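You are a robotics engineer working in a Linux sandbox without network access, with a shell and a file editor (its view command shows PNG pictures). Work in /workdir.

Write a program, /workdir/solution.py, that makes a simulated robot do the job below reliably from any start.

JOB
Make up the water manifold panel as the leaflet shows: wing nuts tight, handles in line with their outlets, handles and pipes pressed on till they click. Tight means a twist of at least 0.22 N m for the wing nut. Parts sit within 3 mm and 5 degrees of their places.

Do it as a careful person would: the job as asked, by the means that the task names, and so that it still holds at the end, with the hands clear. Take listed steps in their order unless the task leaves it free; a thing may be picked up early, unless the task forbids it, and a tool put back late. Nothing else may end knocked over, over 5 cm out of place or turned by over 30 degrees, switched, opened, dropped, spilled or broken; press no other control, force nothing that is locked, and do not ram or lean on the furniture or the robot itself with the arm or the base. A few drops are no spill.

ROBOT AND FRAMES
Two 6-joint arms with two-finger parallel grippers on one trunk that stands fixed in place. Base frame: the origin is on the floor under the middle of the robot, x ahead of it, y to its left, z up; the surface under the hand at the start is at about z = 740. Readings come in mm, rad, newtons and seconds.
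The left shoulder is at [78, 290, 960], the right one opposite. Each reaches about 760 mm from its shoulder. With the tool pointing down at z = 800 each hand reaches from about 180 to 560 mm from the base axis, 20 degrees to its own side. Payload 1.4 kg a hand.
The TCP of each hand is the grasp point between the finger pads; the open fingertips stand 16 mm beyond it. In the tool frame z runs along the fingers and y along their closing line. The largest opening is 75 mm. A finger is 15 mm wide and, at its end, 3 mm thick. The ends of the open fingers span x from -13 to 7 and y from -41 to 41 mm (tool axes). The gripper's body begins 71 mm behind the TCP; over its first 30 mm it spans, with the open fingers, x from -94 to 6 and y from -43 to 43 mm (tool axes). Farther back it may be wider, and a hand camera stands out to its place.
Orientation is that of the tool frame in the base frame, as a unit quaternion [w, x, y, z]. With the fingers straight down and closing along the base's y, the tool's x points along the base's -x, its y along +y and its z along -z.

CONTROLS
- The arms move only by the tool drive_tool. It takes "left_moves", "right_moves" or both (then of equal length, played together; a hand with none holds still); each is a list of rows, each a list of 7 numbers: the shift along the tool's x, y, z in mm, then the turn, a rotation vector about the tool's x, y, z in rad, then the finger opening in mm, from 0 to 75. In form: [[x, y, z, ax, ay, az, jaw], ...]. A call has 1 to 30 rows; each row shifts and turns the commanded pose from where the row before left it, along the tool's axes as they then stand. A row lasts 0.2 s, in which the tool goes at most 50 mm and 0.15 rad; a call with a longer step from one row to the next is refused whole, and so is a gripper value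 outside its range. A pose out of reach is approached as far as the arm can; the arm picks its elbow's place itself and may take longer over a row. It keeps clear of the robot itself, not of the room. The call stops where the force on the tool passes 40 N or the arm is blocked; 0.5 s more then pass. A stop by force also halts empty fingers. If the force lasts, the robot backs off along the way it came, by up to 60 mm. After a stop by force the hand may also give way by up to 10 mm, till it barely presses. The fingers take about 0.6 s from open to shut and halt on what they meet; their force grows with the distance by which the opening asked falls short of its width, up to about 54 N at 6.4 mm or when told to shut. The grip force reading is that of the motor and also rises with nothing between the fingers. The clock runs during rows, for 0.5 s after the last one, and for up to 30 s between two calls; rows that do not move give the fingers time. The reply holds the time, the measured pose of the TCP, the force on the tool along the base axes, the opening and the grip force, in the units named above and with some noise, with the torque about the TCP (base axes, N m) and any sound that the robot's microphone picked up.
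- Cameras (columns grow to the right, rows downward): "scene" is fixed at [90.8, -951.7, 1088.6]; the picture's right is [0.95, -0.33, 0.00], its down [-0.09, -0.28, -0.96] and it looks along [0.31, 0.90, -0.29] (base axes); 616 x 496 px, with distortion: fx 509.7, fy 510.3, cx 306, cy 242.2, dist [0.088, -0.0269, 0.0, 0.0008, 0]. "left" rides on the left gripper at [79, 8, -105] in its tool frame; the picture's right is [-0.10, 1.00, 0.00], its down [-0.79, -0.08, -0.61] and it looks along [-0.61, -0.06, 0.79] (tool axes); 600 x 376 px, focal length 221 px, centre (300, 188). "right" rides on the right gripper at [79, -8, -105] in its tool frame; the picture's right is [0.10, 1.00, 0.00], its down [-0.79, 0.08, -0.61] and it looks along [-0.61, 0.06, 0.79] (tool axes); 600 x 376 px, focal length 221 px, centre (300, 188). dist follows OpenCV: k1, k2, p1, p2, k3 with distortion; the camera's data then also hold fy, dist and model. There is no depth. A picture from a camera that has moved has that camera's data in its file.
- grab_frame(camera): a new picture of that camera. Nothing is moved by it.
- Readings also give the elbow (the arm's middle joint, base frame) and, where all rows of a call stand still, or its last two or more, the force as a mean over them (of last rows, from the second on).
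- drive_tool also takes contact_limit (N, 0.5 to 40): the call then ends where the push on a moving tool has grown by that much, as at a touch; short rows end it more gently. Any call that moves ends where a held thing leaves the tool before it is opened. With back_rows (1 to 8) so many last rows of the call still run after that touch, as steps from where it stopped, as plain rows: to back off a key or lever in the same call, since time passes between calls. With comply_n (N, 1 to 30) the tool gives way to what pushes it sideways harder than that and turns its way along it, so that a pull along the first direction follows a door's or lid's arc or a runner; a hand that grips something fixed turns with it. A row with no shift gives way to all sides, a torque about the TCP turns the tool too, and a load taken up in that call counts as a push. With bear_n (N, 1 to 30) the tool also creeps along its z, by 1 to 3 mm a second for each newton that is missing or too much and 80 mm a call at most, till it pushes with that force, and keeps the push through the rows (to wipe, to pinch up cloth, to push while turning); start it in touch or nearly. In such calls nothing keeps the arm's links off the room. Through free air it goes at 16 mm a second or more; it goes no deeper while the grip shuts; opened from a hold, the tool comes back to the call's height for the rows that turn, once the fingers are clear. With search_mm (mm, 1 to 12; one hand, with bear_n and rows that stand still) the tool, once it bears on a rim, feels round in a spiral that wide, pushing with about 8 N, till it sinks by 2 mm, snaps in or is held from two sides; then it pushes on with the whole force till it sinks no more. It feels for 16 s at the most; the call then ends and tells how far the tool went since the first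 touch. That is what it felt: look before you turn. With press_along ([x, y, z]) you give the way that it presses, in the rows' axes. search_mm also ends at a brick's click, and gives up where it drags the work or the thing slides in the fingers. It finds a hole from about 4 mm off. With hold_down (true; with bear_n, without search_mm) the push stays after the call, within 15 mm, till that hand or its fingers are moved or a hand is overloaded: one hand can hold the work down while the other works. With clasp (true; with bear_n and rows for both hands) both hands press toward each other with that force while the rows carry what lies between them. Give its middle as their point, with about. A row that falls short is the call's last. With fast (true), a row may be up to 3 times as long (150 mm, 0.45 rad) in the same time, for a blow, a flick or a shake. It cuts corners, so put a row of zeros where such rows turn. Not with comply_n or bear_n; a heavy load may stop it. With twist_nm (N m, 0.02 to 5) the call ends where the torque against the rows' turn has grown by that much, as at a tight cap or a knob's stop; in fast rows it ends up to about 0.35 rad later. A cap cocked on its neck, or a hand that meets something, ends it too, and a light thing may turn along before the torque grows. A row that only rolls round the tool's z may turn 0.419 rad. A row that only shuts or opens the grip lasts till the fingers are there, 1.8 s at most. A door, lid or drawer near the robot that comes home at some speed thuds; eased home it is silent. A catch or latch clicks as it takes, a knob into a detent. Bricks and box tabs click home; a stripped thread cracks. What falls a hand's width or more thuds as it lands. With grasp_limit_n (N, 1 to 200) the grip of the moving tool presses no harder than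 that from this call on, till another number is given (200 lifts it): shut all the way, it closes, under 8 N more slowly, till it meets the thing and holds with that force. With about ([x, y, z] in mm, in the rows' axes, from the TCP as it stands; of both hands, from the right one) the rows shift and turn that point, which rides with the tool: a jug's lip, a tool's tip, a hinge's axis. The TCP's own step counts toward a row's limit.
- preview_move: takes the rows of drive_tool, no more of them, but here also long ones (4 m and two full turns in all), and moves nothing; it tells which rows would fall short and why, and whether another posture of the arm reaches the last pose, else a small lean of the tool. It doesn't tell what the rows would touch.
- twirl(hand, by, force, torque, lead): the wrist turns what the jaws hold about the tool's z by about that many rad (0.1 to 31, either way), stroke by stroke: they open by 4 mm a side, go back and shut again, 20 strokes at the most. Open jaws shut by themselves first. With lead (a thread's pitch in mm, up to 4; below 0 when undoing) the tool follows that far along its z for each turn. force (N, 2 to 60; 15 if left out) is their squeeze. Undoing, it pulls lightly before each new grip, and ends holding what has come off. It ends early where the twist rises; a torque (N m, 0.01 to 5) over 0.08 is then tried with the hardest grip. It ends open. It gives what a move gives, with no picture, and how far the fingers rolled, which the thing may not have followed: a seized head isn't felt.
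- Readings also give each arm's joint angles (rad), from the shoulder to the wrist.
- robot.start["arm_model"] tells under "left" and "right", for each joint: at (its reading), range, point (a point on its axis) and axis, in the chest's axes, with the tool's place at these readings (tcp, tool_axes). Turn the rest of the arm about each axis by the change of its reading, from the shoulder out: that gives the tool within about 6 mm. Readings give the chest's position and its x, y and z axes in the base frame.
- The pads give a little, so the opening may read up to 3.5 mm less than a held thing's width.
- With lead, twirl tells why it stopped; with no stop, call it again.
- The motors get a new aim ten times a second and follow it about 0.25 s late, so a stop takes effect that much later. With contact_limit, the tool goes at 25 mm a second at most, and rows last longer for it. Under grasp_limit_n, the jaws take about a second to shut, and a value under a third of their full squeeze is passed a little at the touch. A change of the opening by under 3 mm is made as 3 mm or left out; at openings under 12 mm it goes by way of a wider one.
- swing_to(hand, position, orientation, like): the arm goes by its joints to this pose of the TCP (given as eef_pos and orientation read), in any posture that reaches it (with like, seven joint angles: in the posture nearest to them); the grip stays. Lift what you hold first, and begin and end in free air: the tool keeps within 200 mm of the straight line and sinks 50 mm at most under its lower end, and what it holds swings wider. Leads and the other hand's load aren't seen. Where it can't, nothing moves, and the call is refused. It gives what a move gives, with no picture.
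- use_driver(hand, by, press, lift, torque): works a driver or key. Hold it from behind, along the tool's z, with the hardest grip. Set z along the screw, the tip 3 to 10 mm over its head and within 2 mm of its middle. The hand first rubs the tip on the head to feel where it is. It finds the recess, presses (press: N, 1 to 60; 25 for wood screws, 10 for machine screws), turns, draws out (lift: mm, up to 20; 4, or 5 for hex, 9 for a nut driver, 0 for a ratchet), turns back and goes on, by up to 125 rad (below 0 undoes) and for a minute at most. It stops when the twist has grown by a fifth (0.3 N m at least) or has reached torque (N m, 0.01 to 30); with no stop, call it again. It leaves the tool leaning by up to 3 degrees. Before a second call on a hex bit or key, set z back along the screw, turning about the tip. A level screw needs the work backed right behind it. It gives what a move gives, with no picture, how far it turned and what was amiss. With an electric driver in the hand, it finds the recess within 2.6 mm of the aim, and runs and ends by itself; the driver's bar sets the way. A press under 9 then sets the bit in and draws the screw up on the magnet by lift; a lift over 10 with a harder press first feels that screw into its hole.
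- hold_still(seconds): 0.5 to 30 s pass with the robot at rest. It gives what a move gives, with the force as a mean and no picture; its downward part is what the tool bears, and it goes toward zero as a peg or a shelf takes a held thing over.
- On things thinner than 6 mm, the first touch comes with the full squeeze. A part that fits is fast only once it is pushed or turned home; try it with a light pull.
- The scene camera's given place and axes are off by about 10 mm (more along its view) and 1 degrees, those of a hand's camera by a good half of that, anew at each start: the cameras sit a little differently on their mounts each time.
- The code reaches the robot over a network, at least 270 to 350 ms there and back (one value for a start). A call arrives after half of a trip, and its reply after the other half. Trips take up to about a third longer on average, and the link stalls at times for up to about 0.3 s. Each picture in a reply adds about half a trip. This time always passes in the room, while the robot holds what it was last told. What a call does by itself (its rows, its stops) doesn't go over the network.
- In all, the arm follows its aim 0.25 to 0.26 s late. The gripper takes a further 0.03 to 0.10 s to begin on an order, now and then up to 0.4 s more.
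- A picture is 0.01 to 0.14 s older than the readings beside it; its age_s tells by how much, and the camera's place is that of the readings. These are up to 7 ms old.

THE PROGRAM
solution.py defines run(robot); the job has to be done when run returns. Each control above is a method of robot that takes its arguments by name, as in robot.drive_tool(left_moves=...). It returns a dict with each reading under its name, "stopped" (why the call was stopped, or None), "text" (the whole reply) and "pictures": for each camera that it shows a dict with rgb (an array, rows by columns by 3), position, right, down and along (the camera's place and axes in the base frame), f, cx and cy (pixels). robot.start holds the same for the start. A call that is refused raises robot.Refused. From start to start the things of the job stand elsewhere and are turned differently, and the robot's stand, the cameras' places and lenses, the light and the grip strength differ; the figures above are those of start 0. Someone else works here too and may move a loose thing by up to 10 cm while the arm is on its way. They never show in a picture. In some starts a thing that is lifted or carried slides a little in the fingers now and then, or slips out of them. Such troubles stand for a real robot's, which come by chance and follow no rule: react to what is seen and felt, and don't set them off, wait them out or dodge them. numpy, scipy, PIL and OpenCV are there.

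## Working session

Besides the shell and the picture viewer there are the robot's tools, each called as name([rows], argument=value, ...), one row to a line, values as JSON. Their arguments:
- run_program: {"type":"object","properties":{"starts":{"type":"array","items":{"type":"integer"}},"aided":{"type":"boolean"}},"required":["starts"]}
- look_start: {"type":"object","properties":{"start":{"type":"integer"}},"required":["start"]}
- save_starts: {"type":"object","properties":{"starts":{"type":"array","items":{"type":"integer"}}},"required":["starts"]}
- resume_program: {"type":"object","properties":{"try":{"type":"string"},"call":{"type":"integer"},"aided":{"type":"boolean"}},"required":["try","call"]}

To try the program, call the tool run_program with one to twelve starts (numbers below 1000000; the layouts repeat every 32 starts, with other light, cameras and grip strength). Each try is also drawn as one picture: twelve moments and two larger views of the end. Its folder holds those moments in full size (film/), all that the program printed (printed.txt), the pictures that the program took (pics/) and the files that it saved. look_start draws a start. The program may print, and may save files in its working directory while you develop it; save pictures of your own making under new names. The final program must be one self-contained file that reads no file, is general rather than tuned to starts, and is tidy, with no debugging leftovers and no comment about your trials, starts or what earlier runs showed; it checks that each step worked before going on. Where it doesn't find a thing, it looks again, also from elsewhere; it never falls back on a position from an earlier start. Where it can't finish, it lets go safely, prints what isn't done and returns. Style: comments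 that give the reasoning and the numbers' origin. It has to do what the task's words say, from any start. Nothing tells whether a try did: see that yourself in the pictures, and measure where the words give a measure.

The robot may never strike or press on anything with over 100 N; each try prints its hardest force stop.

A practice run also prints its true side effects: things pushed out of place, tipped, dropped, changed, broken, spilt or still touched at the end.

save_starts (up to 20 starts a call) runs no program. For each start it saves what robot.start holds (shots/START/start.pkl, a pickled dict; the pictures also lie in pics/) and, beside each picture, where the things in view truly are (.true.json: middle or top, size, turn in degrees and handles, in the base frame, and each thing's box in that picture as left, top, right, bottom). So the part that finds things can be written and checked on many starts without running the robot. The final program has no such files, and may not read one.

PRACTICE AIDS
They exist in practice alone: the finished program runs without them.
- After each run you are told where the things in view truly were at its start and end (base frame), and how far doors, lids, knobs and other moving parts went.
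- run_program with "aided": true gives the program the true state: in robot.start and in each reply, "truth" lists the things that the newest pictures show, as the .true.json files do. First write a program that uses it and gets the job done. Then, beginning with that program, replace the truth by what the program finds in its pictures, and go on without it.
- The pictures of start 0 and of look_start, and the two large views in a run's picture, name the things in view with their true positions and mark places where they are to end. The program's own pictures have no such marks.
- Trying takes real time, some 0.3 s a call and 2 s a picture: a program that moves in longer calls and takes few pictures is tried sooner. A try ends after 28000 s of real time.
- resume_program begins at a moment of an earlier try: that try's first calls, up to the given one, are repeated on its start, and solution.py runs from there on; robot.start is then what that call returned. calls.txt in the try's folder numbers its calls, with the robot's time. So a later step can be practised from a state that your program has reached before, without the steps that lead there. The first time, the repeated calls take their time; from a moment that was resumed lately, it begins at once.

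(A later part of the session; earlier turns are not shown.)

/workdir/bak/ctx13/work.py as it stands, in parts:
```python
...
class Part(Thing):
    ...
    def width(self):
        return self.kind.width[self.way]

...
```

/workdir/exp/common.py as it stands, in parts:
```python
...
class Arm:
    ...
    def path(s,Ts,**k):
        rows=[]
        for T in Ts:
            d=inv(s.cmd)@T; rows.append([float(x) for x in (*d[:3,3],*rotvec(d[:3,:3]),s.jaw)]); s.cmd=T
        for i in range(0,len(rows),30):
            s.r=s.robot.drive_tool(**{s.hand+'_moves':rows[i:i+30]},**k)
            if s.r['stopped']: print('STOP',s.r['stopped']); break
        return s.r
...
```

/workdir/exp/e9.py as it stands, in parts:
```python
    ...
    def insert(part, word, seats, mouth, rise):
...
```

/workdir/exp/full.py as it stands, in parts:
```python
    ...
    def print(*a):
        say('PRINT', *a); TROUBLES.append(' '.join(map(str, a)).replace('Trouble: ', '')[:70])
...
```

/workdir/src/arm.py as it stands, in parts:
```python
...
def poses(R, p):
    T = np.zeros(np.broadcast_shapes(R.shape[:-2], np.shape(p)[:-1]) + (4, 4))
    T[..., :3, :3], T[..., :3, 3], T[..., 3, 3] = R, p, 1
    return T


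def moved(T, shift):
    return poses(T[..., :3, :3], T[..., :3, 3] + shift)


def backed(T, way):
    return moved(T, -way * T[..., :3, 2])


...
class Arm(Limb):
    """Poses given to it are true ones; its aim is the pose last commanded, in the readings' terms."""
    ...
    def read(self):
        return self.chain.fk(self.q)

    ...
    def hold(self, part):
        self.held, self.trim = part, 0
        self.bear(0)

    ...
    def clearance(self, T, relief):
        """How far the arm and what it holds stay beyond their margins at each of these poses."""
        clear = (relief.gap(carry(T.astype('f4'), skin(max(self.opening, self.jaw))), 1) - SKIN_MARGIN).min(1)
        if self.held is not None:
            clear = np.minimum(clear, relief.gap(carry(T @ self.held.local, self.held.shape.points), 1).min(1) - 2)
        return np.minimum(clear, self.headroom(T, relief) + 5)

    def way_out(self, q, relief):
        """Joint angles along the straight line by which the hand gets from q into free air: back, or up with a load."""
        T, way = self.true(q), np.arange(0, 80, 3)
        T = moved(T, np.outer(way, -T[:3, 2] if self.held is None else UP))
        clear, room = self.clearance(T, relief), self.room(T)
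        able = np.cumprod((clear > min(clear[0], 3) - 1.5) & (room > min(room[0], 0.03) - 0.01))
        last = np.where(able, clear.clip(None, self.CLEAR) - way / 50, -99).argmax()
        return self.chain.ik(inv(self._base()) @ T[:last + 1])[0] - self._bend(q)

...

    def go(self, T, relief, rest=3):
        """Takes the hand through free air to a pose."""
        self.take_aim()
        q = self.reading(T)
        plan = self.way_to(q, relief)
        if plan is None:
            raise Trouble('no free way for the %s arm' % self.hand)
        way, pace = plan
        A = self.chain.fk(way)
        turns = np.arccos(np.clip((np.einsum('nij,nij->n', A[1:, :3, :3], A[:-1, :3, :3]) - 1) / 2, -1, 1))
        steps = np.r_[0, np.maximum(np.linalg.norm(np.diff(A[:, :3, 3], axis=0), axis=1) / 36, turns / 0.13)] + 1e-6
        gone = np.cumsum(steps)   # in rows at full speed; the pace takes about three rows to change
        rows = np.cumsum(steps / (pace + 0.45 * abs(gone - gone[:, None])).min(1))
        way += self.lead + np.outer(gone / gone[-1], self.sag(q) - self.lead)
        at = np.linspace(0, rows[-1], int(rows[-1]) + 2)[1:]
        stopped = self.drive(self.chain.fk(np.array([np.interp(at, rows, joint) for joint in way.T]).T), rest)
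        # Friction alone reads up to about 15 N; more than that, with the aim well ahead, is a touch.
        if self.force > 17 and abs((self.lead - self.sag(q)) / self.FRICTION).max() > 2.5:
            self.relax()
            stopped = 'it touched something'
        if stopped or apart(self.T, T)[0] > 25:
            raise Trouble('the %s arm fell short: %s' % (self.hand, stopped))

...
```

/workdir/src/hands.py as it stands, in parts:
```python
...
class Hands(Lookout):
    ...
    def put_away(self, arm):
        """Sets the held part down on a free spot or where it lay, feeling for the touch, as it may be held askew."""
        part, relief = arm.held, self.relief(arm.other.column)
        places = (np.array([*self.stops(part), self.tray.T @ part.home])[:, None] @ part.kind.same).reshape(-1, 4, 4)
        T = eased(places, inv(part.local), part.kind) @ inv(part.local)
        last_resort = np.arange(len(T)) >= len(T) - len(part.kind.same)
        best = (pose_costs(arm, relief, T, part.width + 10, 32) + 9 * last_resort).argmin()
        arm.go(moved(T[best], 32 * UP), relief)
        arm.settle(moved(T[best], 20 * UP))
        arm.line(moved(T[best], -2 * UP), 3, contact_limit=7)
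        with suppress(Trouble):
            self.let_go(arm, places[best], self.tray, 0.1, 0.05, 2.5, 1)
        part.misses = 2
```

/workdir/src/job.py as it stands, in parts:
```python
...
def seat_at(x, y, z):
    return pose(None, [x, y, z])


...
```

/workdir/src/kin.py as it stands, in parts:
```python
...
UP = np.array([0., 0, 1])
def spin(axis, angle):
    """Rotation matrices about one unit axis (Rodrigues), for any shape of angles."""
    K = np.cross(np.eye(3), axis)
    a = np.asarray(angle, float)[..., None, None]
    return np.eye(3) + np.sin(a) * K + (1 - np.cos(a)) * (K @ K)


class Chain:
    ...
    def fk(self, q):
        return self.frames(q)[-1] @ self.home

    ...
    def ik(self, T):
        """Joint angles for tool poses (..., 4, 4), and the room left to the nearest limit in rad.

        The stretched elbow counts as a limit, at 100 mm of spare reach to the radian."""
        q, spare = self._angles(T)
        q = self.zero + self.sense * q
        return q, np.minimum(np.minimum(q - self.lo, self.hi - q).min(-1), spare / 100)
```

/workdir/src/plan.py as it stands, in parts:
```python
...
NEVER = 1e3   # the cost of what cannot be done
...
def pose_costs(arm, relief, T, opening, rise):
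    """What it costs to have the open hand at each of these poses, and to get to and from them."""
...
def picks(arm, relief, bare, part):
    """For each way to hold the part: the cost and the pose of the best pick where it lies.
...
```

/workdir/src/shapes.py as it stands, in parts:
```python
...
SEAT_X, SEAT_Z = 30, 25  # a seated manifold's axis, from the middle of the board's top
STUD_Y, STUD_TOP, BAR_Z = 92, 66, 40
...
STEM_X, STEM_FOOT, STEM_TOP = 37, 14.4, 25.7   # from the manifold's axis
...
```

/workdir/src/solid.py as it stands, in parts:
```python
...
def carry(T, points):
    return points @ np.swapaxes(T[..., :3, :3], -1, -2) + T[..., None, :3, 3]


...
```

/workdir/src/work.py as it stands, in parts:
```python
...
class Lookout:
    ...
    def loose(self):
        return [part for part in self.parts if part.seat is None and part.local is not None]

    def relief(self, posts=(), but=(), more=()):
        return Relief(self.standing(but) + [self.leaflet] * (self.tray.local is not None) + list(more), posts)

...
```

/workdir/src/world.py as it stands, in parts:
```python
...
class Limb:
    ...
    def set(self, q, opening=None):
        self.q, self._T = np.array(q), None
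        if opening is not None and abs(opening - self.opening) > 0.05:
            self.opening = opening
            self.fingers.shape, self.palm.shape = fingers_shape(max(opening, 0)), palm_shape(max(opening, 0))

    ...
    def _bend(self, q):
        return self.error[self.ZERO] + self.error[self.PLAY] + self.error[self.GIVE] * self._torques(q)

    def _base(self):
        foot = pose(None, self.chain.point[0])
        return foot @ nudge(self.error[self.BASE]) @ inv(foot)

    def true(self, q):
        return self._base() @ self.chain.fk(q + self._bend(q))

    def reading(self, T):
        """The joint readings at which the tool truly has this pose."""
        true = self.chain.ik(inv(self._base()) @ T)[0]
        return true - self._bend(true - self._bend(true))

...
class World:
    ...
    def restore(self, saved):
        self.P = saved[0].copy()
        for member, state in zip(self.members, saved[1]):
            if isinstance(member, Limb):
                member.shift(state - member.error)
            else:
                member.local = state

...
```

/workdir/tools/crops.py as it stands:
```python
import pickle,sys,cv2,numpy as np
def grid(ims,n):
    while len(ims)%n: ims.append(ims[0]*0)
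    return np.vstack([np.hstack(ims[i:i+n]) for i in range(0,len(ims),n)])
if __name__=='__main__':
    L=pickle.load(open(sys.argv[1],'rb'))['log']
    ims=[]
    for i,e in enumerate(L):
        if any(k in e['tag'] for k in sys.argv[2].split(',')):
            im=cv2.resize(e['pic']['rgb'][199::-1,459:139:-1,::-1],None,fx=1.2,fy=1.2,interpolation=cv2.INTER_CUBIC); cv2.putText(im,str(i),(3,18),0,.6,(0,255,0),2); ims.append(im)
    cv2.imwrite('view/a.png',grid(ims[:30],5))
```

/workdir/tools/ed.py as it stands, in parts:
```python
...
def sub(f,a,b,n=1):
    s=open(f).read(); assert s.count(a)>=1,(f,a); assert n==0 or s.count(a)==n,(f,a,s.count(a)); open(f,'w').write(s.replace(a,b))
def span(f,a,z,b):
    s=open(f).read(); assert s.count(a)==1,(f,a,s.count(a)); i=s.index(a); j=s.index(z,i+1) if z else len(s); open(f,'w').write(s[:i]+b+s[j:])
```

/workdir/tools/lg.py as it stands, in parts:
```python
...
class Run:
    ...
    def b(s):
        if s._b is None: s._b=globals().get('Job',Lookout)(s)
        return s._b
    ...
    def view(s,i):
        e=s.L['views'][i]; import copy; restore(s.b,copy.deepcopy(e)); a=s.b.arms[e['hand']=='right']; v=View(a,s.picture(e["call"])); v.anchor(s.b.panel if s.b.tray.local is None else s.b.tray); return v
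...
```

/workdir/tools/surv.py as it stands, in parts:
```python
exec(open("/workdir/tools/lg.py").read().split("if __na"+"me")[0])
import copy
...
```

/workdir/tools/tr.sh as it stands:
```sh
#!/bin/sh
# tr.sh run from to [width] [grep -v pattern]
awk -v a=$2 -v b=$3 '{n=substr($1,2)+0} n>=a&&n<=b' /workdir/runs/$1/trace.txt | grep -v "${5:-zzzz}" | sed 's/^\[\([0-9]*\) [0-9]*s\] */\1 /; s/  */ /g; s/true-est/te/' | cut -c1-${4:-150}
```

```bash
cd /workdir; cat src/plan.py
```

```text
# ---------------------------------------------------------------- grips and routes

X, Y, Z = np.eye(3)
NEVER = 1e3   # the cost of what cannot be done


def round_about(axis, first, angles):
    return [spin(axis, a) @ first for a in np.radians(angles)]


class Kind:
    """A sort of part: its shape, how it can lie, what turns leave it the same, and how it can be held.

    A pinch is a point of the part, the closing lines through it, its width there, how far
    beyond the TCP that point may lie, and a cost that grows as the hold gets less sure.
    grips[i, k] is the tool's pose in the part's axes: the i-th way to hold it, in its k-th like copy.
    least is the share of its edges that a search must match; grey parts match other things more easily.
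    A rest is a tilt in degrees at which it lies on a plane; an odd one is a turn that it takes only by a fall."""
    CLEAR = 5   # mm between each open finger and the part

    def __init__(self, name, shape, rests, same, pinches, least=0.35, mass=0.0, topples=False, odd_rests=()):
        self.name, self.shape, self.least, self.mass, self.topples = name, shape, least, mass, topples
        self.small = shape.radius < 30
        self.rests = [self.resting(spin(X, np.radians(tilt))) for tilt in rests]
        self.odd_rests = [self.resting(R) for R in odd_rests]
        self.same = np.array([pose(R, shape.middle * Z - R @ (shape.middle * Z)) for R in same])
        self.pattern = Pattern(shape)
        grips = []
        for point, lines, width, depths, cost in pinches:
            for y in lines:
                for z in round_about(y, unit(np.cross(y, np.cross(y, Z)) if abs(y[2]) < 0.9 else X), range(0, 360, 10)):
                    R = np.array([np.cross(y, z), y, z]).T
                    # The pad's middle lies 2 mm to the fingers' wide side; near their tips it holds less well.
                    grips += [(pose(R, point - R @ [-2 + max(d - 10, 0) / 2, 0, d]), width, d,
                               cost + max(d - 6, 0) ** 2 / 40) for d in depths]
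        T, width, depth, cost = map(np.array, zip(*grips))
        fits = shape.depth(carry(T, skin(width)), 1).max(1) < 0.8
        for way in (0, 8, 16, 28):
            fits[fits] = shape.depth(carry(backed(T[fits], way), skin(width[fits] + 2 * self.CLEAR)), 3).max(1) < -2
        self.grips, self.width, self.depth, self.cost = self.same @ T[fits, None], width[fits], depth[fits], cost[fits]
        self.opening, self.by_tips = self.width + 2 * self.CLEAR, self.small & (self.width > 30)

    def risk(self, way, lying, T, exposed=False):
        """What it costs more to pinch a part by its tips: near the bench's edge, or where it lies on its side.

        There it may roll on its hub, though seldom under a hand that leans less than 30 degrees."""
        rolls = 25 * (lean_of(T) - 0.52).clip(0) * (abs(lying[..., 2, 2]) < 0.7)
        return self.by_tips[way] * (rolls + exposed * (3 + 10 * lean_of(T) + 3 * self.cost[way]))

    def suits(self, way, opening):
        """Whether the opening reads as it should: the pads give by up to 3.5 mm, and askew tips add up to 3."""
        return -4 < opening - self.width[way] < 0.5 + 1.5 * self.by_tips[way]

    def distrust(self, way):
        """A grip has failed: from now on it and those like it cost more."""
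        alike = (self.grips[:, :, :3, 2] @ self.grips[way, 0, :3, 2] > 0.9).any(1)
        self.cost += 2 * (alike & (self.width == self.width[way]) & (self.depth >= self.depth[way]))

    def resting(self, R):
        """The pose in which the part, turned so, touches a plane with its middle over the origin."""
        return pose(R, np.r_[-(R @ self.shape.middle)[:2], -(self.shape.corners @ R[2]).min()])


def manifold_kind(colour):
    side = 1 if colour == RED else -1
    # The middle branch lies under the centre of mass; the body offers room between the branches.
    pinches = [(np.array([side * x, 0, 0]), round_about(X, k * Y, range(-30, 31, 10)), 20.3, (8,), 0)
               for x in (33, 41) for k in (1, -1)]
    pinches += [(np.array([0, y, 0]), round_about(Y, k * X, range(-30, 31, 10)), 30.4, (8,), 0.6)
                for y in (25, -25) for k in (1, -1)]
    name = 'hot manifold' if colour == RED else 'cold manifold'
    return Kind(name, manifold_shape(colour), (0,), [np.eye(3)], pinches, 0.4, mass=0.3)


def bar_kind():
    pinches = [(np.array([x, 0, z]), [Y], 16, depths, abs(x) / 60 + cost)
               for x in (-45, -36, -26, 0, 26, 36, 45) for z in (3.5, 8.5)
               for depths, cost in (((8, 11), 0), ((12.5,), 3))]
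    pinches += [(np.array([x, 0, 6]), [Z], 12, (8, 11, 12.5), abs(x) / 60) for x in (-42, -24, 0, 24, 42)]
    same = [spin(Z, a) @ spin(X, b) for a in (0, np.pi) for b in (0, np.pi)]
    return Kind('clamp bar', bar_shape(), (0, 90), same, pinches, 0.48, topples=True)


def nut_kind():
    # The wings' tips slope, so the very ends of the fingers are good for turning it but hardly for lifting it.
    pinches = [(np.array([0, 0, 6.5]), [Y], 14.8, (8, 11), 0), (np.array([0, 0, 13.5]), [X], 37.6, (8, 10.5), 0.3),
               (np.array([0, 0, 14.5]), [X], 37.6, (12.5,), 7), (np.array([0, 0, 5.5]), [Z, -Z], 13, (13.5,), 0)]
    return Kind('wing nut', nut_shape(), (0, 90, 180), [np.eye(3), spin(Z, np.pi)], pinches, 0.5,
                odd_rests=[spin(X, np.radians(121))])


def handle_kind(colour):
    pinches = [(np.array([0, 0, 10]), [Y], 16, (7, 10, 12), 0), (np.array([0, 0, 10]), [X], 40, (7, 10, 12), 0.1),
               (np.array([0, 0, 8.5]), [Z, -Z], 18.4, (10,), 0.1)]
    return Kind('red handle' if colour == RED else 'blue handle', handle_shape(colour), (0, 87, 180),
                [np.eye(3), spin(Z, np.pi)], pinches, odd_rests=[spin(Y, np.pi / 2)])


def pipe_kind(colour):
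    pinches = [(np.array([0, 0, 72]), [X], 16, (0, 9), 0)]
    same = [spin(Z, a) @ spin(X, b) for a in np.radians(range(0, 360, 15)) for b in (0, np.pi)]
    return Kind('red pipe' if colour == RED else 'blue pipe', pipe_shape(colour), (0, 90), same, pinches, 0.42)


def lean_of(T):
    return np.arccos(np.clip(-T[..., 2, 2], -1, 1))


def pose_costs(arm, relief, T, opening, rise):
    """What it costs to have the open hand at each of these poses, and to get to and from them."""
    shape, opening, T = T.shape[:-2], np.broadcast_to(opening, T.shape[:-2]).ravel(), T.reshape(-1, 4, 4)
    lean, cost = lean_of(T), np.full(len(T), 2 * NEVER)
    # The gripper's body meets the bench at a lean of about 55 degrees; only higher up can it lean more.
    ok = np.nonzero(lean < np.minimum(0.95 + (T[:, 2, 3] - BOARD_Z).clip(0) / 150, 1.5))[0]
    room, slack = np.full((2, len(T)), 9.)
    for way in (lambda T: T, lambda T: backed(T, 35), lambda T: moved(T, rise * UP)):
        room[ok] = np.minimum(room[ok], arm.reaches(way(T[ok]), relief))
        ok = ok[room[ok] > 0.04]
    for way in (0, 14, 35):
        slack[ok] = np.minimum(slack[ok], relief.slack(backed(T[ok], way), opening[ok]))
        cost[ok] = NEVER + 0.55 - slack[ok]   # tells a search how near it has come
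        ok = ok[slack[ok] > 0.55]
    blind = relief.hides((backed(T[ok], 15) @ arm.lens)[:, :3, 3], T[ok, :3, 3], 45, 2)
    # A closing line that slopes shoves the part with its lower finger.
    cost[ok] = (lean[ok] / 0.6) ** 2 + 1.2 / slack[ok] ** 2 + 0.08 / room[ok] + 3 * T[ok, 2, 1] ** 2 + 2 * blind
    return cost.reshape(shape)


def picks(arm, relief, bare, part):
    """For each way to hold the part: the cost and the pose of the best pick where it lies.

    bare is the relief without the part: on it, the jaws must be free to shut. In a tight place
    the hand may stand somewhat askew or aside, as the shutting jaws square the part."""
    kind = part.kind
    way, copy = np.nonzero(arm.room(part.T @ kind.grips) > -0.3)
    way, copy = (index[lean_of(part.T @ kind.grips[way, copy]) < 1.6] for index in (way, copy))
    small = min(25 / kind.shape.radius, 1)
    # The usual turns, shifts and gap beside each finger. Met askew at its tips, a part would spin out.
    usuals = np.where(kind.by_tips[:, None], [0.06, 0.07, 0.06, 1.5, 3, 1, 4], [0.22, 0.07, 0.3 * small, 4, 3, 3, 4])
    off, tried = np.zeros((len(way), 7)), []
    for turn in range(12):
        pinch = pose(None, [-2, 0, 10])
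        T = part.T @ kind.grips[way, copy] @ pinch @ poses(rot(off[:, :3]), off[:, 3:6]) @ inv(pinch)
        opening = np.minimum(kind.width[way] + 2 * (kind.CLEAR + off[:, 6]), 75)
        cost = pose_costs(arm, relief, T, opening, 30) + ((off / usuals[way]) ** 2).sum(1)
        for share in (0, 0.5):
            ok = np.nonzero(cost < NEVER)[0]
            cost[ok] += NEVER * (bare.slack(T[ok], kind.width[way[ok]] * (1 - share) + opening[ok] * share) < 0.2)
        tried.append((way, cost, T))
        least = cost.min(initial=3 * NEVER)
        good = turn == 0 and least < 2 or turn >= 3 and least <= 6
        hopeless = not len(way) or turn >= 3 and least >= NEVER + 15
        if good or hopeless:
            break
        parents = np.repeat(np.argsort(cost)[:250], 14)
        way, copy, usual = way[parents], copy[parents], usuals[way[parents]]
        off = off[parents] + DICE.normal(size=(len(way), 7)) * usual * max(0.7 ** (turn + 1), 0.3)
        off = off.clip(-1.8 * usual, 1.8 * usual)
        off[:, 5] = np.maximum(off[:, 5], np.minimum(kind.depth[way] - 13, 0))   # the pads must still cover it
    way, cost, T = map(np.concatenate, zip(*tried))
    cost += kind.risk(way, part.T, T, part.exposed)
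    best = [(2 * NEVER, None)] * len(kind.grips)
    for i in np.argsort(-cost):
        best[way[i]] = cost[i], T[i]
    return best


def eased(places, grips, kind):
    """The poses in which to let a part go so that it settles at these places.

    A small part rights itself from about 40 degrees, so up to 18 of a strong lean are saved.
    A bar that was taken up on its edge is let go 43 degrees from flat; it falls flat from 53."""
    T = places @ grips
    axis, tilt = unit(np.cross(UP, T[..., :3, 2]) + 1e-9), (lean_of(T) - 0.45).clip(0, 0.31) * kind.small
    if kind.topples:
        axis = places[..., :3, 0] * np.sign((places[..., :3, 0] * axis).sum(-1, keepdims=True))
        tilt = 0.75 * (abs(T[..., 2, 1] * places[..., 2, 2]) > 0.9)
    R = rot((axis * tilt[..., None]).reshape(-1, 3)).reshape(T.shape[:-2] + (3, 3))
    middle = carry(places, kind.shape.middle[None])[..., 0, :]
    return poses(R, middle - np.einsum('...ij,...j->...i', R, middle) + (0.5 + 10 * tilt[..., None]) * UP) @ places


def shoves(arm, relief, bare):
    """The cost, first pose and shift of the best push of the shut fingers that takes a cornered part into the open.

    The part is what the relief has more than the bare one. It should go straight, or 2 mm aside along a wall."""
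    own = (relief.height > bare.height).astype('u1')
    floor = np.median(bare.height[own > 0])
    free = cv2.distanceTransform((abs(bare.height - floor) < 3).astype('u1'), cv2.DIST_L2, 3).ravel().clip(0, 25)
    walls = cv2.erode(bare.height, np.ones((5, 5))).ravel() > floor + 3
    rim = max(cv2.findContours(own, cv2.RETR_EXTERNAL, cv2.CHAIN_APPROX_NONE)[0], key=len)[:, 0, ::-1]
    dx, dy = (slope[tuple(rim.T)] for slope in np.gradient(cv2.GaussianBlur(own.astype('f4'), (0, 0), 2)))
    rim = rim + relief.CORNER

    def rate(place, slant, back, length, *attitude):
        k = (place * (len(rim) - 1)).astype(int)
        way = spin(UP, np.arctan2(dy, dx)[k] + slant)[..., 0]
        shares = np.linspace(0, 1, 7)
        gone = rim[::len(rim) // 40 + 1] + shares[:, None, None, None] * (way[:, :2] * length[:, None])[:, None]
        blocked, room = walls[bare.cells(gone)].sum(2), free[bare.cells(gone[::6])]
        far = np.linalg.norm(gone[::6].mean(2) - arm.chain.point[0, :2], axis=2)
        # About 360 mm out the hand can lean every way; from 540 on it has to lean so far that little is left to choose.
        before, after = room.min(2) + room.mean(2) - ((far - 360) / 35) ** 2 - ((far - 540).clip(0) / 12) ** 2
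        tip, shift, R = np.c_[rim[k], 0 * k] - way * back[:, None], way * (back + length)[:, None], tool(*attitude)
        tip[:, 2] = bare.top(tip + shares[:, None, None] * shift, 2).max(0) + 3.5
        T = poses(R, tip - R @ [1, 0, FINGER[0, 0]])
        too_high = tip[:, 2] > relief.top(rim[k], 3) - 4
        cost = 3 * NEVER * ((blocked > blocked[0]).any(0) | (after < before + 3) | too_high)
        for share in shares:
            ok = np.nonzero(cost < 2 * NEVER)[0]
            here = pose_costs(arm, bare if share else relief, moved(T[ok], share * shift[ok]), 0, 30)
            cost[ok] = np.maximum(cost[ok], here)
        return cost + (3 * slant ** 2 + back / 8 + length / 30 - (after - before) / 3) * (cost < NEVER), T, shift

    # The rubber tips hold on a face while they push within about 35 degrees of square to it.
    low, high = np.array([(0, 1), (-0.6, 0.6), (5, 28), (12, 70), (-4, 4), (0, 0.95), (-4, 4)]).T
    trials = DICE.uniform(low, high, (20000, 7))
    for size in 0.4, 0.25, 0.15, 0.1, 0.06, 0.04, 0.02, 0.01:   # a young trial differs from its parent in some respects
        best = trials[np.argsort(rate(*trials.T)[0])[:120]]
        steps = DICE.normal(size=(2400, 7)) * (DICE.random((2400, 7)) < 0.4) * size * (high - low)
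        trials = np.vstack([best, (np.repeat(best, 20, 0) + steps).clip(low, high)])
    return min(zip(*rate(*trials.T)), key=lambda shove: shove[0])


class Route:
    """The cheapest way of a part to one of its goals, set down and gripped anew as often as needed."""

    def __init__(self, part, picks, reliefs, goals, goal_costs, stops):
        kind, self.part, self.picks, self.reliefs = part.kind, part, picks, reliefs
        self.toll = 4 + 2 * max(part.stops - 2, 0)   # what a stop costs; it grows, so that no part goes in circles
        self.places = {arm: np.broadcast_to(goals[:, None, None], (len(goals),) + kind.grips.shape) for arm in reliefs}
        self.then = {arm: goal_costs(arm, reliefs[arm], goals[:, None, None] @ kind.grips, kind.opening[:, None])
                     for arm in reliefs}
        self.goals = len(goals)
        self._choose()
        if self.cost > 2 * self.toll and len(stops):
            self._add_stops(stops[:, None, None])
            self._choose()

    def _costs(self, arm, T):
        return pose_costs(arm, self.reliefs[arm], T, self.part.kind.opening[:, None], 30)

    def _add_stops(self, stops):
        kind, arms = self.part.kind, list(self.reliefs)
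        drops = eased(stops, kind.grips, kind)
        risk = kind.risk(np.arange(len(kind.grips))[:, None], stops, stops @ kind.grips)
        up = np.array([(self._costs(arm, stops @ kind.grips) + risk).min(2) + kind.cost for arm in arms])
        down = np.array([self._costs(arm, drops @ kind.grips) + self.toll for arm in arms])
        onward = np.array([self.then[arm].min((0, 2)) for arm in arms])
        for _ in range(4):
            value = (up + onward[:, None]).min((0, 2))
            onward = np.minimum(onward, (down.min(3) + value[:, None]).min(1))
        self.stops = stops[:, 0, 0]
        for arm, costs in zip(arms, down):
            self.places[arm] = np.concatenate([self.places[arm], drops])
            self.then[arm] = np.concatenate([self.then[arm], costs + value[:, None, None]])

    def _choose(self):
        kind = self.part.kind
        totals = {arm: [pick[0] for pick in self.picks[arm]] + kind.cost + self.then[arm].min((0, 2))
                  for arm in self.reliefs}
        self.arm = arm = min(totals, key=lambda arm: totals[arm].min())
        self.way, self.cost = totals[arm].argmin(), totals[arm].min()
        then = self.then[arm][:, self.way]
        place, copy = np.unravel_index(then.argmin(), then.shape)
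        if self.cost >= NEVER:
            return
        self.pick = inv(self.part.T) @ self.picks[arm][self.way][1]
        # Of the like copies of the grip, one is the pick's as the part lies, and one suits the next place.
        self.grip = min(kind.grips[self.way], key=lambda G: np.dot(apart(G, self.pick), (1, 100)))
        self.hold = kind.grips[self.way, copy]
        self.goal = place if place < self.goals else None
        self.target = self.places[arm][place, self.way, copy]
        self.settled = self.target if place < self.goals else self.stops[place - self.goals]
```

```bash
cd /workdir; cat > /tmp/e2.py <<'EOF'
import sys; sys.path.insert(0,'/workdir/tools')
from ed import *
span('src/arm.py','    def way_out(self, q, relief):','    def go(self, T, relief, rest=3):','''    def way_out(self, q, relief, rise):
        """Joint angles along the way by which the hand gets from q into free air.

        It goes straight back, or up with a load, and then up by as much of the rise as it can."""
        T, legs = self.true(q), []
        for along, length, worth in (-T[:3, 2] if self.held is None else UP, 80, -0.02), (UP, rise + 1, 1):
            way = np.arange(0, length, 3)
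            T = moved(T, np.outer(way, along))
            clear, room = self.clearance(T, relief), self.room(T)
            able = np.cumprod((clear > min(clear[0], 3) - 1.5) & (room > min(room[0], 0.03) - 0.01))
            last = np.where(able, clear.clip(None, self.CLEAR) + worth * way, -np.inf).argmax()
            legs.append(T[len(legs):last + 1])
            T = T[last]
        return self.chain.ik(inv(self._base()) @ np.vstack(legs))[0] - self._bend(q)

    def ways_to(self, q, relief):
        """Ways to q in three legs, the shortest first: out, across by the joints with the shoulder raised, and in.

        Near the stand, raising the shoulder swings the hand more outward than up; then the hand has to rise first."""
        t = np.linspace(0, 1, 121)[:, None]
        for rise in 0, 45, 110:
            out, into = self.way_out(self.q, relief, rise), self.way_out(q, relief, rise)[::-1]
            for lift, early in [(0, 0)] + [(lift, early) for lift in (0.06, 0.15, 0.3, 0.5) for early in (0, 0.15)]:
                along = np.clip((t - early) / (1 - 2 * early), 0, 1)
                across = out[-1] + (into[0] - out[-1]) * along
                across[:, 1] -= lift * np.sin(np.pi * np.minimum(np.minimum(t, 1 - t) * 2, 0.5))[:, 0]
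                T = self._base() @ self.chain.fk(across + self._bend(self.q) * (1 - along) + self._bend(q) * along)
                yield lift + rise / 100, (out, across, into), T

    def way_to(self, q, relief):
        """The joint angles along a free way to q and the share of full speed at each, or None."""
        ways = []
        for detour, legs, T in self.ways_to(q, relief):
            clear = self.clearance(T, relief)
            ends, gone = clear[[0, -1]], np.linalg.norm(T[:, None, :3, 3] - T[[0, -1], :3, 3], axis=2)
            if (clear > (np.minimum(ends, 3) - 1.5 + gone / 20).min(1).clip(None, 4)).all():
                spare = (clear - (ends - 1.5 + gone / 3).min(1).clip(None, self.CLEAR)).min()
                ways.append((spare - detour, legs, clear))
                if spare >= 0:
                    break
        if ways:
            _, (out, across, into), clear = max(ways, key=lambda way: way[0])
            pace = np.r_[[0.25] * len(out), np.interp(clear, [3, self.CLEAR + 2], [0.3, 1]), [0.25] * len(into)]
            return np.vstack([out, across, into]), pace

''')
EOF
cat tools/ed.py; python3 /tmp/e2.py; sed -n '/def way_out/,/def go/p' src/arm.py | tail -8; grep -n "def true\|def reading\|def room\|def _base" -A8 src/world.py
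```

```text
import re
def sub(f,a,b,n=1):
    s=open(f).read(); assert s.count(a)>=1,(f,a); assert n==0 or s.count(a)==n,(f,a,s.count(a)); open(f,'w').write(s.replace(a,b))
def span(f,a,z,b):
    s=open(f).read(); assert s.count(a)==1,(f,a,s.count(a)); i=s.index(a); j=s.index(z,i+1) if z else len(s); open(f,'w').write(s[:i]+b+s[j:])
                if spare >= 0:
                    break
        if ways:
            _, (out, across, into), clear = max(ways, key=lambda way: way[0])
            pace = np.r_[[0.25] * len(out), np.interp(clear, [3, self.CLEAR + 2], [0.3, 1]), [0.25] * len(into)]
            return np.vstack([out, across, into]), pace

    def go(self, T, relief, rest=3):
129:    def _base(self):
130-        foot = pose(None, self.chain.point[0])
131-        return foot @ nudge(self.error[self.BASE]) @ inv(foot)
132-
133:    def true(self, q):
134-        return self._base() @ self.chain.fk(q + self._bend(q))
135-
136:    def reading(self, T):
137-        """The joint readings at which the tool truly has this pose."""
138-        true = self.chain.ik(inv(self._base()) @ T)[0]
139-        return true - self._bend(true - self._bend(true))
140-
141:    def room(self, T):
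142-        """How far from the joints' limits these true poses are, in rad."""
143-        true, _ = self.chain.ik(inv(self._base()) @ T)
144-        q = true - self._bend(self.q)
145-        limits = np.minimum(q - self.chain.lo, self.chain.hi - q).min(-1)
146-        # A nearly straight elbow cannot be placed finely, and what reach is left goes with the square of its bend.
147-        return np.minimum(limits, ((q[..., 2] - self.chain.zero[2]) ** 2 - 0.38 ** 2) / 2)
148-
149-    @property
```

```bash
cd /workdir; cat > tools/waytest.py <<'EOF'
exec(open("/workdir/tools/lg.py").read().split("if __na"+"me")[0])
import re
src=open('bak/ctx20a/arm.py').read(); old=src[src.index('    def way_out('):src.index('    def go(')].replace('way_out','old_out').replace('way_to','old_to')
ns=dict(globals()); exec('class O:\n'+old,ns); Arm.old_out,Arm.old_to=ns['O'].old_out,ns['O'].old_to
rng=np.random.default_rng(0); tot=Counter()
for name in sys.argv[1:]:
    r=Run(name); b=r.b; N=len(r.L['views'])
    for i in (int(N*0.16),int(N*0.5),int(N*0.88)):
        restore(b,copy.deepcopy(r.L['views'][i])); b.surveyed=True
        for arm in b.arms:
            if arm.held is not None: arm.held.local=None; arm.held.carrier=None; arm.hold(None)
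        for arm in b.arms:
            rel=b.relief(arm.other.parked); ends=[]
            for part in b.loose()[-7:]:
                P=[(c,T,k) for k,(c,T) in enumerate(picks(arm,rel,b.relief(arm.other.parked,[part]),part)) if c<12]
                for j in rng.permutation(len(P))[:2]: ends.append((part,P[j][1],part.kind.width[P[j][2]]))
            for part,T,w in ends:
                keep=part.local,part.carrier; PT=part.T
                arm.set(arm.reading(moved(T,34*UP)),w); arm.jaw=0.; part.local,part.carrier=inv(T)@PT,arm; arm.hold(part)
                rel2=b.relief(arm.other.parked)
                # goals: the part upright over the panel or the tray
                G=poses(spin(Z,rng.uniform(0,6.3,300)),carry(b.panel.T,rng.uniform([-110,-100,75],[110,100,110],(300,3))))@part.kind.same[rng.integers(len(part.kind.same),size=300)]@inv(part.local)
                G=G[pose_costs(arm,rel2,G,w+10,5)<NEVER]; G=G[arm.clearance(G,rel2)>3] if len(G) else G
                qs=[arm.reading(g) for g in G[:1]]+[arm.rest]
                for q in qs:
                    t=time.time(); o=arm.old_to(q,rel2) is None; t1=time.time(); n=arm.way_to(q,rel2) is None
                    tot['n']+=1; tot['old']+=o; tot['new']+=n; tot['told']+=t1-t; tot['tnew']+=time.time()-t1
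                    if n: print(name,i,arm.hand,part.name,arm.T[:3,3].round(),arm.q,'->',q)
                part.local,part.carrier=keep; arm.hold(None)
                part2,T2,w2=ends[rng.integers(len(ends))]
                arm.set(arm.reading(backed(T,35)),w+14); arm.jaw=w2+14; q=arm.reading(backed(T2,35))
                o=arm.old_to(q,rel) is None; n=arm.way_to(q,rel) is None; tot['n2']+=1; tot['old2']+=o; tot['new2']+=n
                if n: print(name,i,arm.hand,'empty',arm.T[:3,3].round(),arm.q,'->',T2[:3,3].round(),q)
    print(name,dict(tot),flush=True)
EOF
export OMP_NUM_THREADS=1; (timeout 560 python3 tools/waytest.py 035_start25 035_start27 035_start13 034_start9 031_start4 > /tmp/wa.txt 2>&1 &) ; timeout 560 python3 tools/waytest.py 035_start21 035_start26 033_start7 033_start31 030_start15 > /tmp/wb.txt 2>&1; sleep 10; cut -c1-220 /tmp/wa.txt /tmp/wb.txt
```

```text
035_start25 {'n': 143, 'old': 0, 'new': 0, 'told': 5.375254392623901, 'tnew': 6.249797344207764, 'n2': 74, 'old2': 0, 'new2': 0}
035_start27 {'n': 250, 'old': 0, 'new': 0, 'told': 9.329983234405518, 'tnew': 10.654006481170654, 'n2': 128, 'old2': 0, 'new2': 0}
035_start13 {'n': 339, 'old': 0, 'new': 0, 'told': 12.08101511001587, 'tnew': 13.750662326812744, 'n2': 178, 'old2': 0, 'new2': 0}
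034_start9 {'n': 446, 'old': 0, 'new': 0, 'told': 15.671281099319458, 'tnew': 17.645404815673828, 'n2': 238, 'old2': 0, 'new2': 0}
031_start4 {'n': 557, 'old': 0, 'new': 0, 'told': 20.089878797531128, 'tnew': 22.557494640350342, 'n2': 294, 'old2': 0, 'new2': 0}
035_start21 {'n': 112, 'old': 0, 'new': 0, 'told': 4.061931848526001, 'tnew': 4.504502534866333, 'n2': 58, 'old2': 0, 'new2': 0}
035_start26 {'n': 217, 'old': 0, 'new': 0, 'told': 8.44650411605835, 'tnew': 9.456400394439697, 'n2': 112, 'old2': 0, 'new2': 0}
033_start7 131 right empty [ 397. -460.  800.] [-0.73  1.12  1.14  1.43  1.07  0.65] -> [343.  87. 775.] [1.   0.85 1.27 0.91 1.88 1.08]
033_start7 {'n': 310, 'old': 1, 'new': 0, 'told': 11.732723712921143, 'tnew': 13.425453901290894, 'n2': 173, 'old2': 2, 'new2': 1}
033_start31 {'n': 404, 'old': 2, 'new': 0, 'told': 15.131176948547363, 'tnew': 17.54553484916687, 'n2': 229, 'old2': 3, 'new2': 1}
030_start15 {'n': 491, 'old': 2, 'new': 0, 'told': 18.130508184432983, 'tnew': 20.88784384727478, 'n2': 281, 'old2': 3, 'new2': 1}
```

```bash
cd /workdir; cat > /tmp/w2.py <<'EOF'
exec(open("/workdir/tools/lg.py").read().split("if __na"+"me")[0])
for name,i,k,seat,h in (('035_start25',152,1,seat_at(SEAT_X+STEM_X,50,SEAT_Z+STEM_FOOT),35),('035_start27',45,0,seat_at(0,STUD_Y,BAR_Z),50)):
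    r=Run(name); b=r.b; r.view(i); arm=b.arms[k]; rel=b.relief(arm.other.parked); part=arm.held
    print(arm.T[:3,3].round(),arm.q,arm.clearance(arm.T[None],rel))
    for S in part.kind.same:
        G=moved(b.panel.T@seat@S@inv(part.local),h*UP)
        if arm.room(G)<0: continue
        q=arm.reading(G); p=arm.way_to(q,rel)
        print('goal',G[:3,3].round(),q,p is not None and (len(p[0]),arm.clearance(np.array([arm.true(x) for x in p[0]]),rel)[::6].round()))
    p=arm.way_to(arm.rest,rel); print('rest',p is not None)
r=Run('033_start7'); b=r.b; restore(b,copy.deepcopy(r.L['views'][131])); arm=b.arms[1]; rel=b.relief(arm.other.parked)
arm.set(np.array([-0.73,1.12,1.14,1.43,1.07,0.65]),30); arm.jaw=30; arm.hold(None)
q=np.array([1.,0.85,1.27,0.91,1.88,1.08])
for d,legs,T in arm.ways_to(q,rel): print(round(d,2),[len(l) for l in legs],arm.clearance(T,rel)[::6].round().astype(int))
EOF
OMP_NUM_THREADS=1 python3 /tmp/w2.py
```

```text
[ 321. -121.  807.] [ 0.52  0.14  2.49 -0.06  1.24 -0.68] [12.98]
goal [539. -64. 868.] [0.49 0.84 1.1  0.73 1.85 0.72] (153, array([13., 14., 14., 14., 14., 14., 14., 14., 14., 14., 14., 14., 14., 14., 14., 14., 14., 14., 14., 14., 14., 14., 14., 14., 14., 14.]))
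rest True
[478. 194. 800.] [0.3  0.82 1.38 1.11 1.92 1.94] [6.28]
goal [453.   6. 880.] [0.67 0.8  1.1  1.02 1.79 0.68] (188, array([ 6., 10., 10., 10., 10., 14., 14., 14., 14., 14., 14., 14., 14., 14., 14., 14., 14., 14., 14., 14., 14., 14., 14., 14., 14., 14., 14., 14., 14., 14., 14., 14.]))
rest True
0.0 [4, 121, 3] [ 10  -5  -7   7   9   1 -63 -47 -45 -33 -33 -34 -59 -49 -31   0  14  14  14  14  13]
0.06 [4, 121, 3] [ 10  -7  -9  14  14   6 -35 -36 -35 -13 -13 -10 -34 -43  -6  11  14  14  14  14  13]
0.06 [4, 121, 3] [ 10  14  11  11 -24   8  14 -22 -35 -12 -13  -8 -41   0  14  14  14  14  14  14  13]
0.15 [4, 121, 3] [10 -8  3 14 14 14  0 -6  2 14 14 14  1  0 14 14 14 14 14 14 13]
0.15 [4, 121, 3] [10 11 10 11  7 14 14  3 -8  8 14 11 -1 14 14 14 14 14 14 14 13]
0.3 [4, 121, 3] [ 10 -15  14  14  14  14  14  14  14  14  14  14  14  14  14  14  14  14  14  14  13]
0.3 [4, 121, 3] [10 10 14 14 14 14 14 14 14 14 14 14 14 14 14 14 14 14 14 14 13]
0.5 [4, 121, 3] [10 11 14 14 14 14 14 14 14 14 14 14 14 14 14 14 14 14 14 14 13]
0.5 [4, 121, 3] [10 14 14 14 14 14 14 14 14 14 14 14 14 14 14 14 14 14 14 14 13]
0.45 [10, 121, 18] [ 14  -4  -4  14  14   1 -35 -19 -13  -2  -1  -1 -28 -12   1  11  14  14  14  14  14]
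0.51 [10, 121, 18] [14 -6  0 14 14  6 -9 -8 -6  8 14 14 -2 -7 14 14 14 14 14 14 14]
0.51 [10, 121, 18] [14 14 11 11 -4 14 14 -1 -6  2 14 10 -7 14 14 14 14 14 14 14 14]
0.6 [10, 121, 18] [14 -7  9 14 14 14 13 14 14 14 14 14 14 14 14 14 14 14 14 14 14]
0.6 [10, 121, 18] [14 11 11 14 14 14 14 13 14 14 14 14 14 14 14 14 14 14 14 14 14]
0.75 [10, 121, 18] [14  3 14 14 14 14 14 14 14 14 14 14 14 14 14 14 14 14 14 14 14]
0.75 [10, 121, 18] [14 11 14 14 14 14 14 14 14 14 14 14 14 14 14 14 14 14 14 14 14]
0.95 [10, 121, 18] [14 14 14 14 14 14 14 14 14 14 14 14 14 14 14 14 14 14 14 14 14]
0.95 [10, 121, 18] [14 14 14 14 14 14 14 14 14 14 14 14 14 14 14 14 14 14 14 14 14]
1.1 [10, 121, 39] [ 14  -4  -2  14  14   3 -15  -8  -5   9  14  14   6   9  14  14  14  14  14  14  14]
1.16 [10, 121, 39] [14 -6  3 14 14  6  6  6 10 14 14 14 14 14 14 14 14 14 14 14 14]
1.16 [10, 121, 39] [14 14 11 11 -4 14 14  6  6 14 14 14 14 14 14 14 14 14 14 14 14]
1.25 [10, 121, 39] [14 -8 11 14 14 14 14 14 14 14 14 14 14 14 14 14 14 14 14 14 14]
1.25 [10, 121, 39] [14 11 11 14 14 14 14 14 14 14 14 14 14 14 14 14 14 14 14 14 14]
1.4 [10, 121, 39] [14  6 14 14 14 14 14 14 14 14 14 14 14 14 14 14 14 14 14 14 14]
1.4 [10, 121, 39] [14 11 14 14 14 14 14 14 14 14 14 14 14 14 14 14 14 14 14 14 14]
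1.6 [10, 121, 39] [14 14 14 14 14 14 14 14 14 14 14 14 14 14 14 14 14 14 14 14 14]
1.6 [10, 121, 39] [14 14 14 14 14 14 14 14 14 14 14 14 14 14 14 14 14 14 14 14 14]
```

```bash
cd /workdir; cat > /tmp/e3.py <<'EOF'
import sys; sys.path.insert(0,'/workdir/tools')
from ed import *
sub('src/hands.py','''        best = (pose_costs(arm, relief, T, part.width + 10, 32) + 9 * last_resort).argmin()
''','''        costs = pose_costs(arm, relief, T, part.width + 10, 32) + 9 * last_resort
        choices = *np.argsort(costs)[:5], (costs - 9 * NEVER * last_resort).argmin()
        best = next((k for k in choices if arm.way_to(arm.reading(moved(T[k], 32 * UP)), relief)), choices[0])
''')
EOF
python3 /tmp/e3.py; for s in 17 22 13; do grep -n "PRINT Trouble" runs/035_start$s/trace.txt; done; sh tools/tr.sh 035_start27 1455 1580 150 " settle" | head -120
```

```text
134:[252 752s] PRINT Trouble: the clamp bar is not right on its seat
646:[1251 3486s] PRINT Trouble: the blue pipe has turned in the fingers too far to be put in place
709:[1417 3810s] PRINT Trouble: the blue pipe has turned in the fingers too far to be put in place
51:[125 379s] PRINT Trouble: the hot manifold slipped out of the fingers
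58:[137 410s] PRINT Trouble: the cold manifold is not where I thought
1457 look 233 r pan 0.72 redhan 0.39 redpip 0.89 [ 5.2 2.8 12.6] t0.8 y-0.5 te [-4.5 -2.4 1.3] yaw 69 tilt 1
1458 down [ 2.1 1.2 26.1] t0.2 y-0.0 push 0 F [-3.2, -1.1, -1.6] 
1460 look 234 r pan 0.80 redhan 0.31 redpip 0.82 [ 2.8 0.1 26.2] t0.3 y-0.7 te [-4.3 -3.1 0.8] yaw 69 tilt 1
1463 down [-0.4 -0.5 18.9] t0.2 y0.0 push 0 F [9.0, 4.4, 5.3] 
1464 down [ 3.3 0.6 19.2] t0.7 y-0.1 push 0 F [-4.1, -2.5, 0.2] 
1465 down [ 1.1 -0.2 19.1] t0.2 y0.1 push 3 F [-11.6, -6.2, -1.9] 
1466 down [ 1.2 -1.2 19.2] t0.3 y-0.1 push 6 F [4.5, 2.3, 9.4] 
1468 down [-1.1 -0.7 23.7] t0.2 y-0.1 push 0 F [0.2, -0.1, -1.0] 
1470 look 235 r pan 0.72 redhan 0.39 redpip 0.82 [-0.8 -1.7 23. ] t0.3 y-0.5 te [-4.2 -2.5 1. ] yaw 70 tilt 0
1472 down [ 0.9 0.3 18.1] t0.2 y-0.0 push 0 F [-6.2, -3.2, -2.1] 
1473 down [ 4.8 2.5 17.3] t0.8 y-0.1 push 0 F [-11.8, -6.0, -2.1] 
1474 down [ 4.9 2.1 17. ] t0.9 y-0.1 push 3 F [-8.7, -4.2, -2.3] 
1475 down [ 5. 3.7 12.1] t0.6 y0.1 push 6 F [3.6, 0.8, 0.8] 
1478 look 236 r pan 0.75 redpip 0.90 [ 5.5 3.5 14.9] t0.5 y0.3 te [-4.9 -3.5 1. ] yaw 70 tilt 1
1479 down [ 0.3 0.1 25.7] t0.1 y0.1 push 0 F [-6.1, -3.8, -2.3] 
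1481 look 237 r pan 0.78 redhan 0.43 redpip 0.82 [ 0.2 0.7 25.3] t0.1 y0.6 te [-5. -2.8 0.7] yaw 70 tilt 0
1486 down [-0.1 -0.3 17.6] t0.6 y0.0 push 0 F [-5.4, -3.0, 2.2] 
1487 down [ 0.9 1.1 18.3] t0.8 y0.0 push 3 F [0.6, -0.2, 6.1] 
1488 down [ 1.3 1.5 18.7] t0.6 y-0.0 push 6 F [-9.2, -4.3, 3.8] 
1490 down [ 1.6 -1. 26.9] t0.2 y-0.2 push 0 F [-7.8, -3.2, -2.4] 
1492 look 238 r pan 0.81 winnut 0.24 redpip 0.81 [ 1.9 -0. 27.8] t0.3 y-0.4 te [-4.5 -3. 1.2] yaw 70 tilt 0
1496 down [ 1.8 -0.1 20.5] t0.5 y0.1 push 0 F [-10.9, -6.5, -0.7] 
1497 down [ 2.1 -0.6 19.4] t0.3 y-0.1 push 3 F [8.5, 4.4, 7.1] 
1498 down [ 1.9 -0.9 19.1] t0.2 y-0.0 push 3 F [7.8, 3.7, 7.0] 
1499 down [ 1.8 0.5 18.9] t0.4 y-0.1 push 6 F [-9.6, -5.6, 4.4] 
1501 down [-2. -0.6 22.5] t0.4 y0.1 push 0 F [11.4, 6.0, 1.3] 
1503 look 239 r pan 0.73 redpip 0.77 [-0.5 -0.9 22.7] t0.2 y-0.3 te [-4.4 -3.2 1.2] yaw 70 tilt 1
1505 down [ 2.6 1.8 19.3] t0.6 y-0.0 push 0 F [-10.0, -4.9, -0.9] 
1506 down [ 2.4 2.9 17.7] t0.6 y0.2 push 0 F [-3.4, -2.2, 1.5] 
1507 down [ 3.2 2.6 18.1] t0.7 y-0.0 push 3 F [-1.0, 0.3, 2.4] 
1508 down [ 3.3 2.5 18.5] t0.8 y0.1 push 6 F [4.8, 1.6, 7.7] 
1510 down [ 0.7 0.4 25.8] t0.3 y-0.1 push 0 F [6.3, 2.8, 1.0] 
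1512 look 240 r pan 0.82 winnut 0.23 redpip 0.79 [ 0.3 1.3 26.2] t0.3 y0.2 te [-4.9 -3.3 0.8] yaw 70 tilt 1
1517 down [-1.2 -0.8 20.8] t0.1 y0.2 push 0 F [3.1, 2.4, 1.7] 
1518 down [ 2.1 -0.9 19.4] t0.7 y0.0 push 0 F [-8.8, -4.6, -1.9] 
1519 down [ 0.8 -0.4 19. ] t0.4 y0.1 push 3 F [-10.9, -4.5, 1.3] 
1520 down [ 1.5 -0.8 19.4] t0.6 y0.1 push 6 F [-4.6, -2.3, 3.8] 
1522 down [ 2.9 1. 28.8] t0.7 y0.1 push 0 F [-12.0, -5.6, -1.3] 
1524 look 241 r pan 0.83 redhan 0.36 redpip 0.79 [ 3.8 0.2 30.1] t0.8 y-0.3 te [-4. -3. 0.9] yaw 70 tilt 0
1529 down [ 4.2 2.1 18.4] t1.0 y0.1 push 0 F [-11.0, -5.7, -0.2] 
1530 down [ 5.5 2.8 18.8] t0.9 y0.2 push 3 F [6.7, 3.2, 3.5] 
1531 down [ 6.6 3.3 15.2] t0.9 y0.3 push 6 F [0.6, -0.1, 0.4] 
1532 down [6.4 2.7 9.3] t0.9 y0.3 push 6 F [10.7, 4.8, 0.8] 
1535 look 242 r pan 0.60 redpip 0.86 [5.8 3.4 6.4] t0.7 y0.5 te [-4.2 -3.1 0.5] yaw 71 tilt 0
1536 down [ 2.1 1.2 27.4] t0.5 y0.1 push 0 F [-8.1, -4.4, -3.2] 
1538 look 243 r pan 0.84 redhan 0.31 redpip 0.82 [ 1.6 1.8 28.1] t0.4 y0.1 te [-4.2 -2.5 0.9] yaw 70 tilt 0
1541 down [ 0.5 1.8 19.1] t0.6 y-0.0 push 0 F [1.4, 0.6, 2.0] 
1542 down [ 0.6 2. 18.2] t1.0 y0.0 push 0 F [6.9, 3.6, 7.0] 
1543 down [ 1.3 3. 19. ] t0.7 y-0.1 push 3 F [-2.8, -1.6, 4.5] 
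1544 down [ 2.4 1.7 19.5] t1.1 y-0.0 push 6 F [-9.3, -2.9, 3.4] 
1546 down [-1.8 -0.2 25.8] t0.4 y0.0 push 0 F [-2.8, -0.4, -0.6] 
1548 look 244 r pan 0.78 redpip 0.78 [-1.8 -0.6 25.4] t0.4 y0.2 te [-4.3 -2.4 0.6] yaw 70 tilt 1
1552 down [ 2.3 -0.8 19.9] t0.5 y-0.1 push 0 F [-11.5, -5.1, -2.2] 
1553 down [ 1.4 -1.1 18.9] t0.5 y0.1 push 3 F [8.7, 3.6, 7.3] 
1554 down [ 1. -0.3 18.9] t0.3 y0.2 push 3 F [8.5, 3.4, 6.8] 
1555 down [ 2.1 -1.6 18.6] t0.4 y0.1 push 6 F [4.8, 3.0, 12.4] 
1557 down [ 2.1 1.3 27.4] t0.6 y0.3 push 0 F [2.4, 1.4, 1.6] 
1559 look 245 r pan 0.83 redpip 0.76 [ 2.4 0.5 28. ] t0.6 y-0.1 te [-4.9 -3.3 1. ] yaw 70 tilt 1
1564 down [ 2. 2.2 19. ] t0.3 y-0.1 push 0 F [-11.5, -4.5, -1.3] 
1565 down [ 5. 3.3 17.6] t0.9 y-0.0 push 0 F [5.6, 2.3, 3.7] 
1566 down [ 6.5 3.4 16. ] t1.1 y-0.1 push 3 F [-6.4, -3.4, -2.7] 
1567 down [ 5.7 4.4 14.4] t1.0 y-0.0 push 3 F [-8.4, -4.8, -2.8] 
1568 down [ 5.7 4. 14.2] t1.0 y-0.0 push 3 F [-10.6, -4.8, -1.7] 
1569 down [6.2 3. 8.1] t0.8 y-0.1 push 6 F [10.8, 5.8, 1.6] 
1572 look 246 r pan 0.62 redpip 0.87 [6.4 3.6 9.8] t0.7 y0.1 te [-4.7 -2.4 1.1] yaw 70 tilt 0
1573 down [-1.3 -1. 21.5] t0.4 y-0.2 push 0 F [11.7, 6.5, 0.0] 
1575 look 247 r pan 0.70 redhan 0.42 redpip 0.76 [-1.6 -0.8 20.7] t0.6 y-0.3 te [-4.6 -2.3 1.3] yaw 70 tilt 2
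1575 PRINT Trouble: the red pipe does not go onto its seat
1575 STEP fit_pipe blue pipe
```

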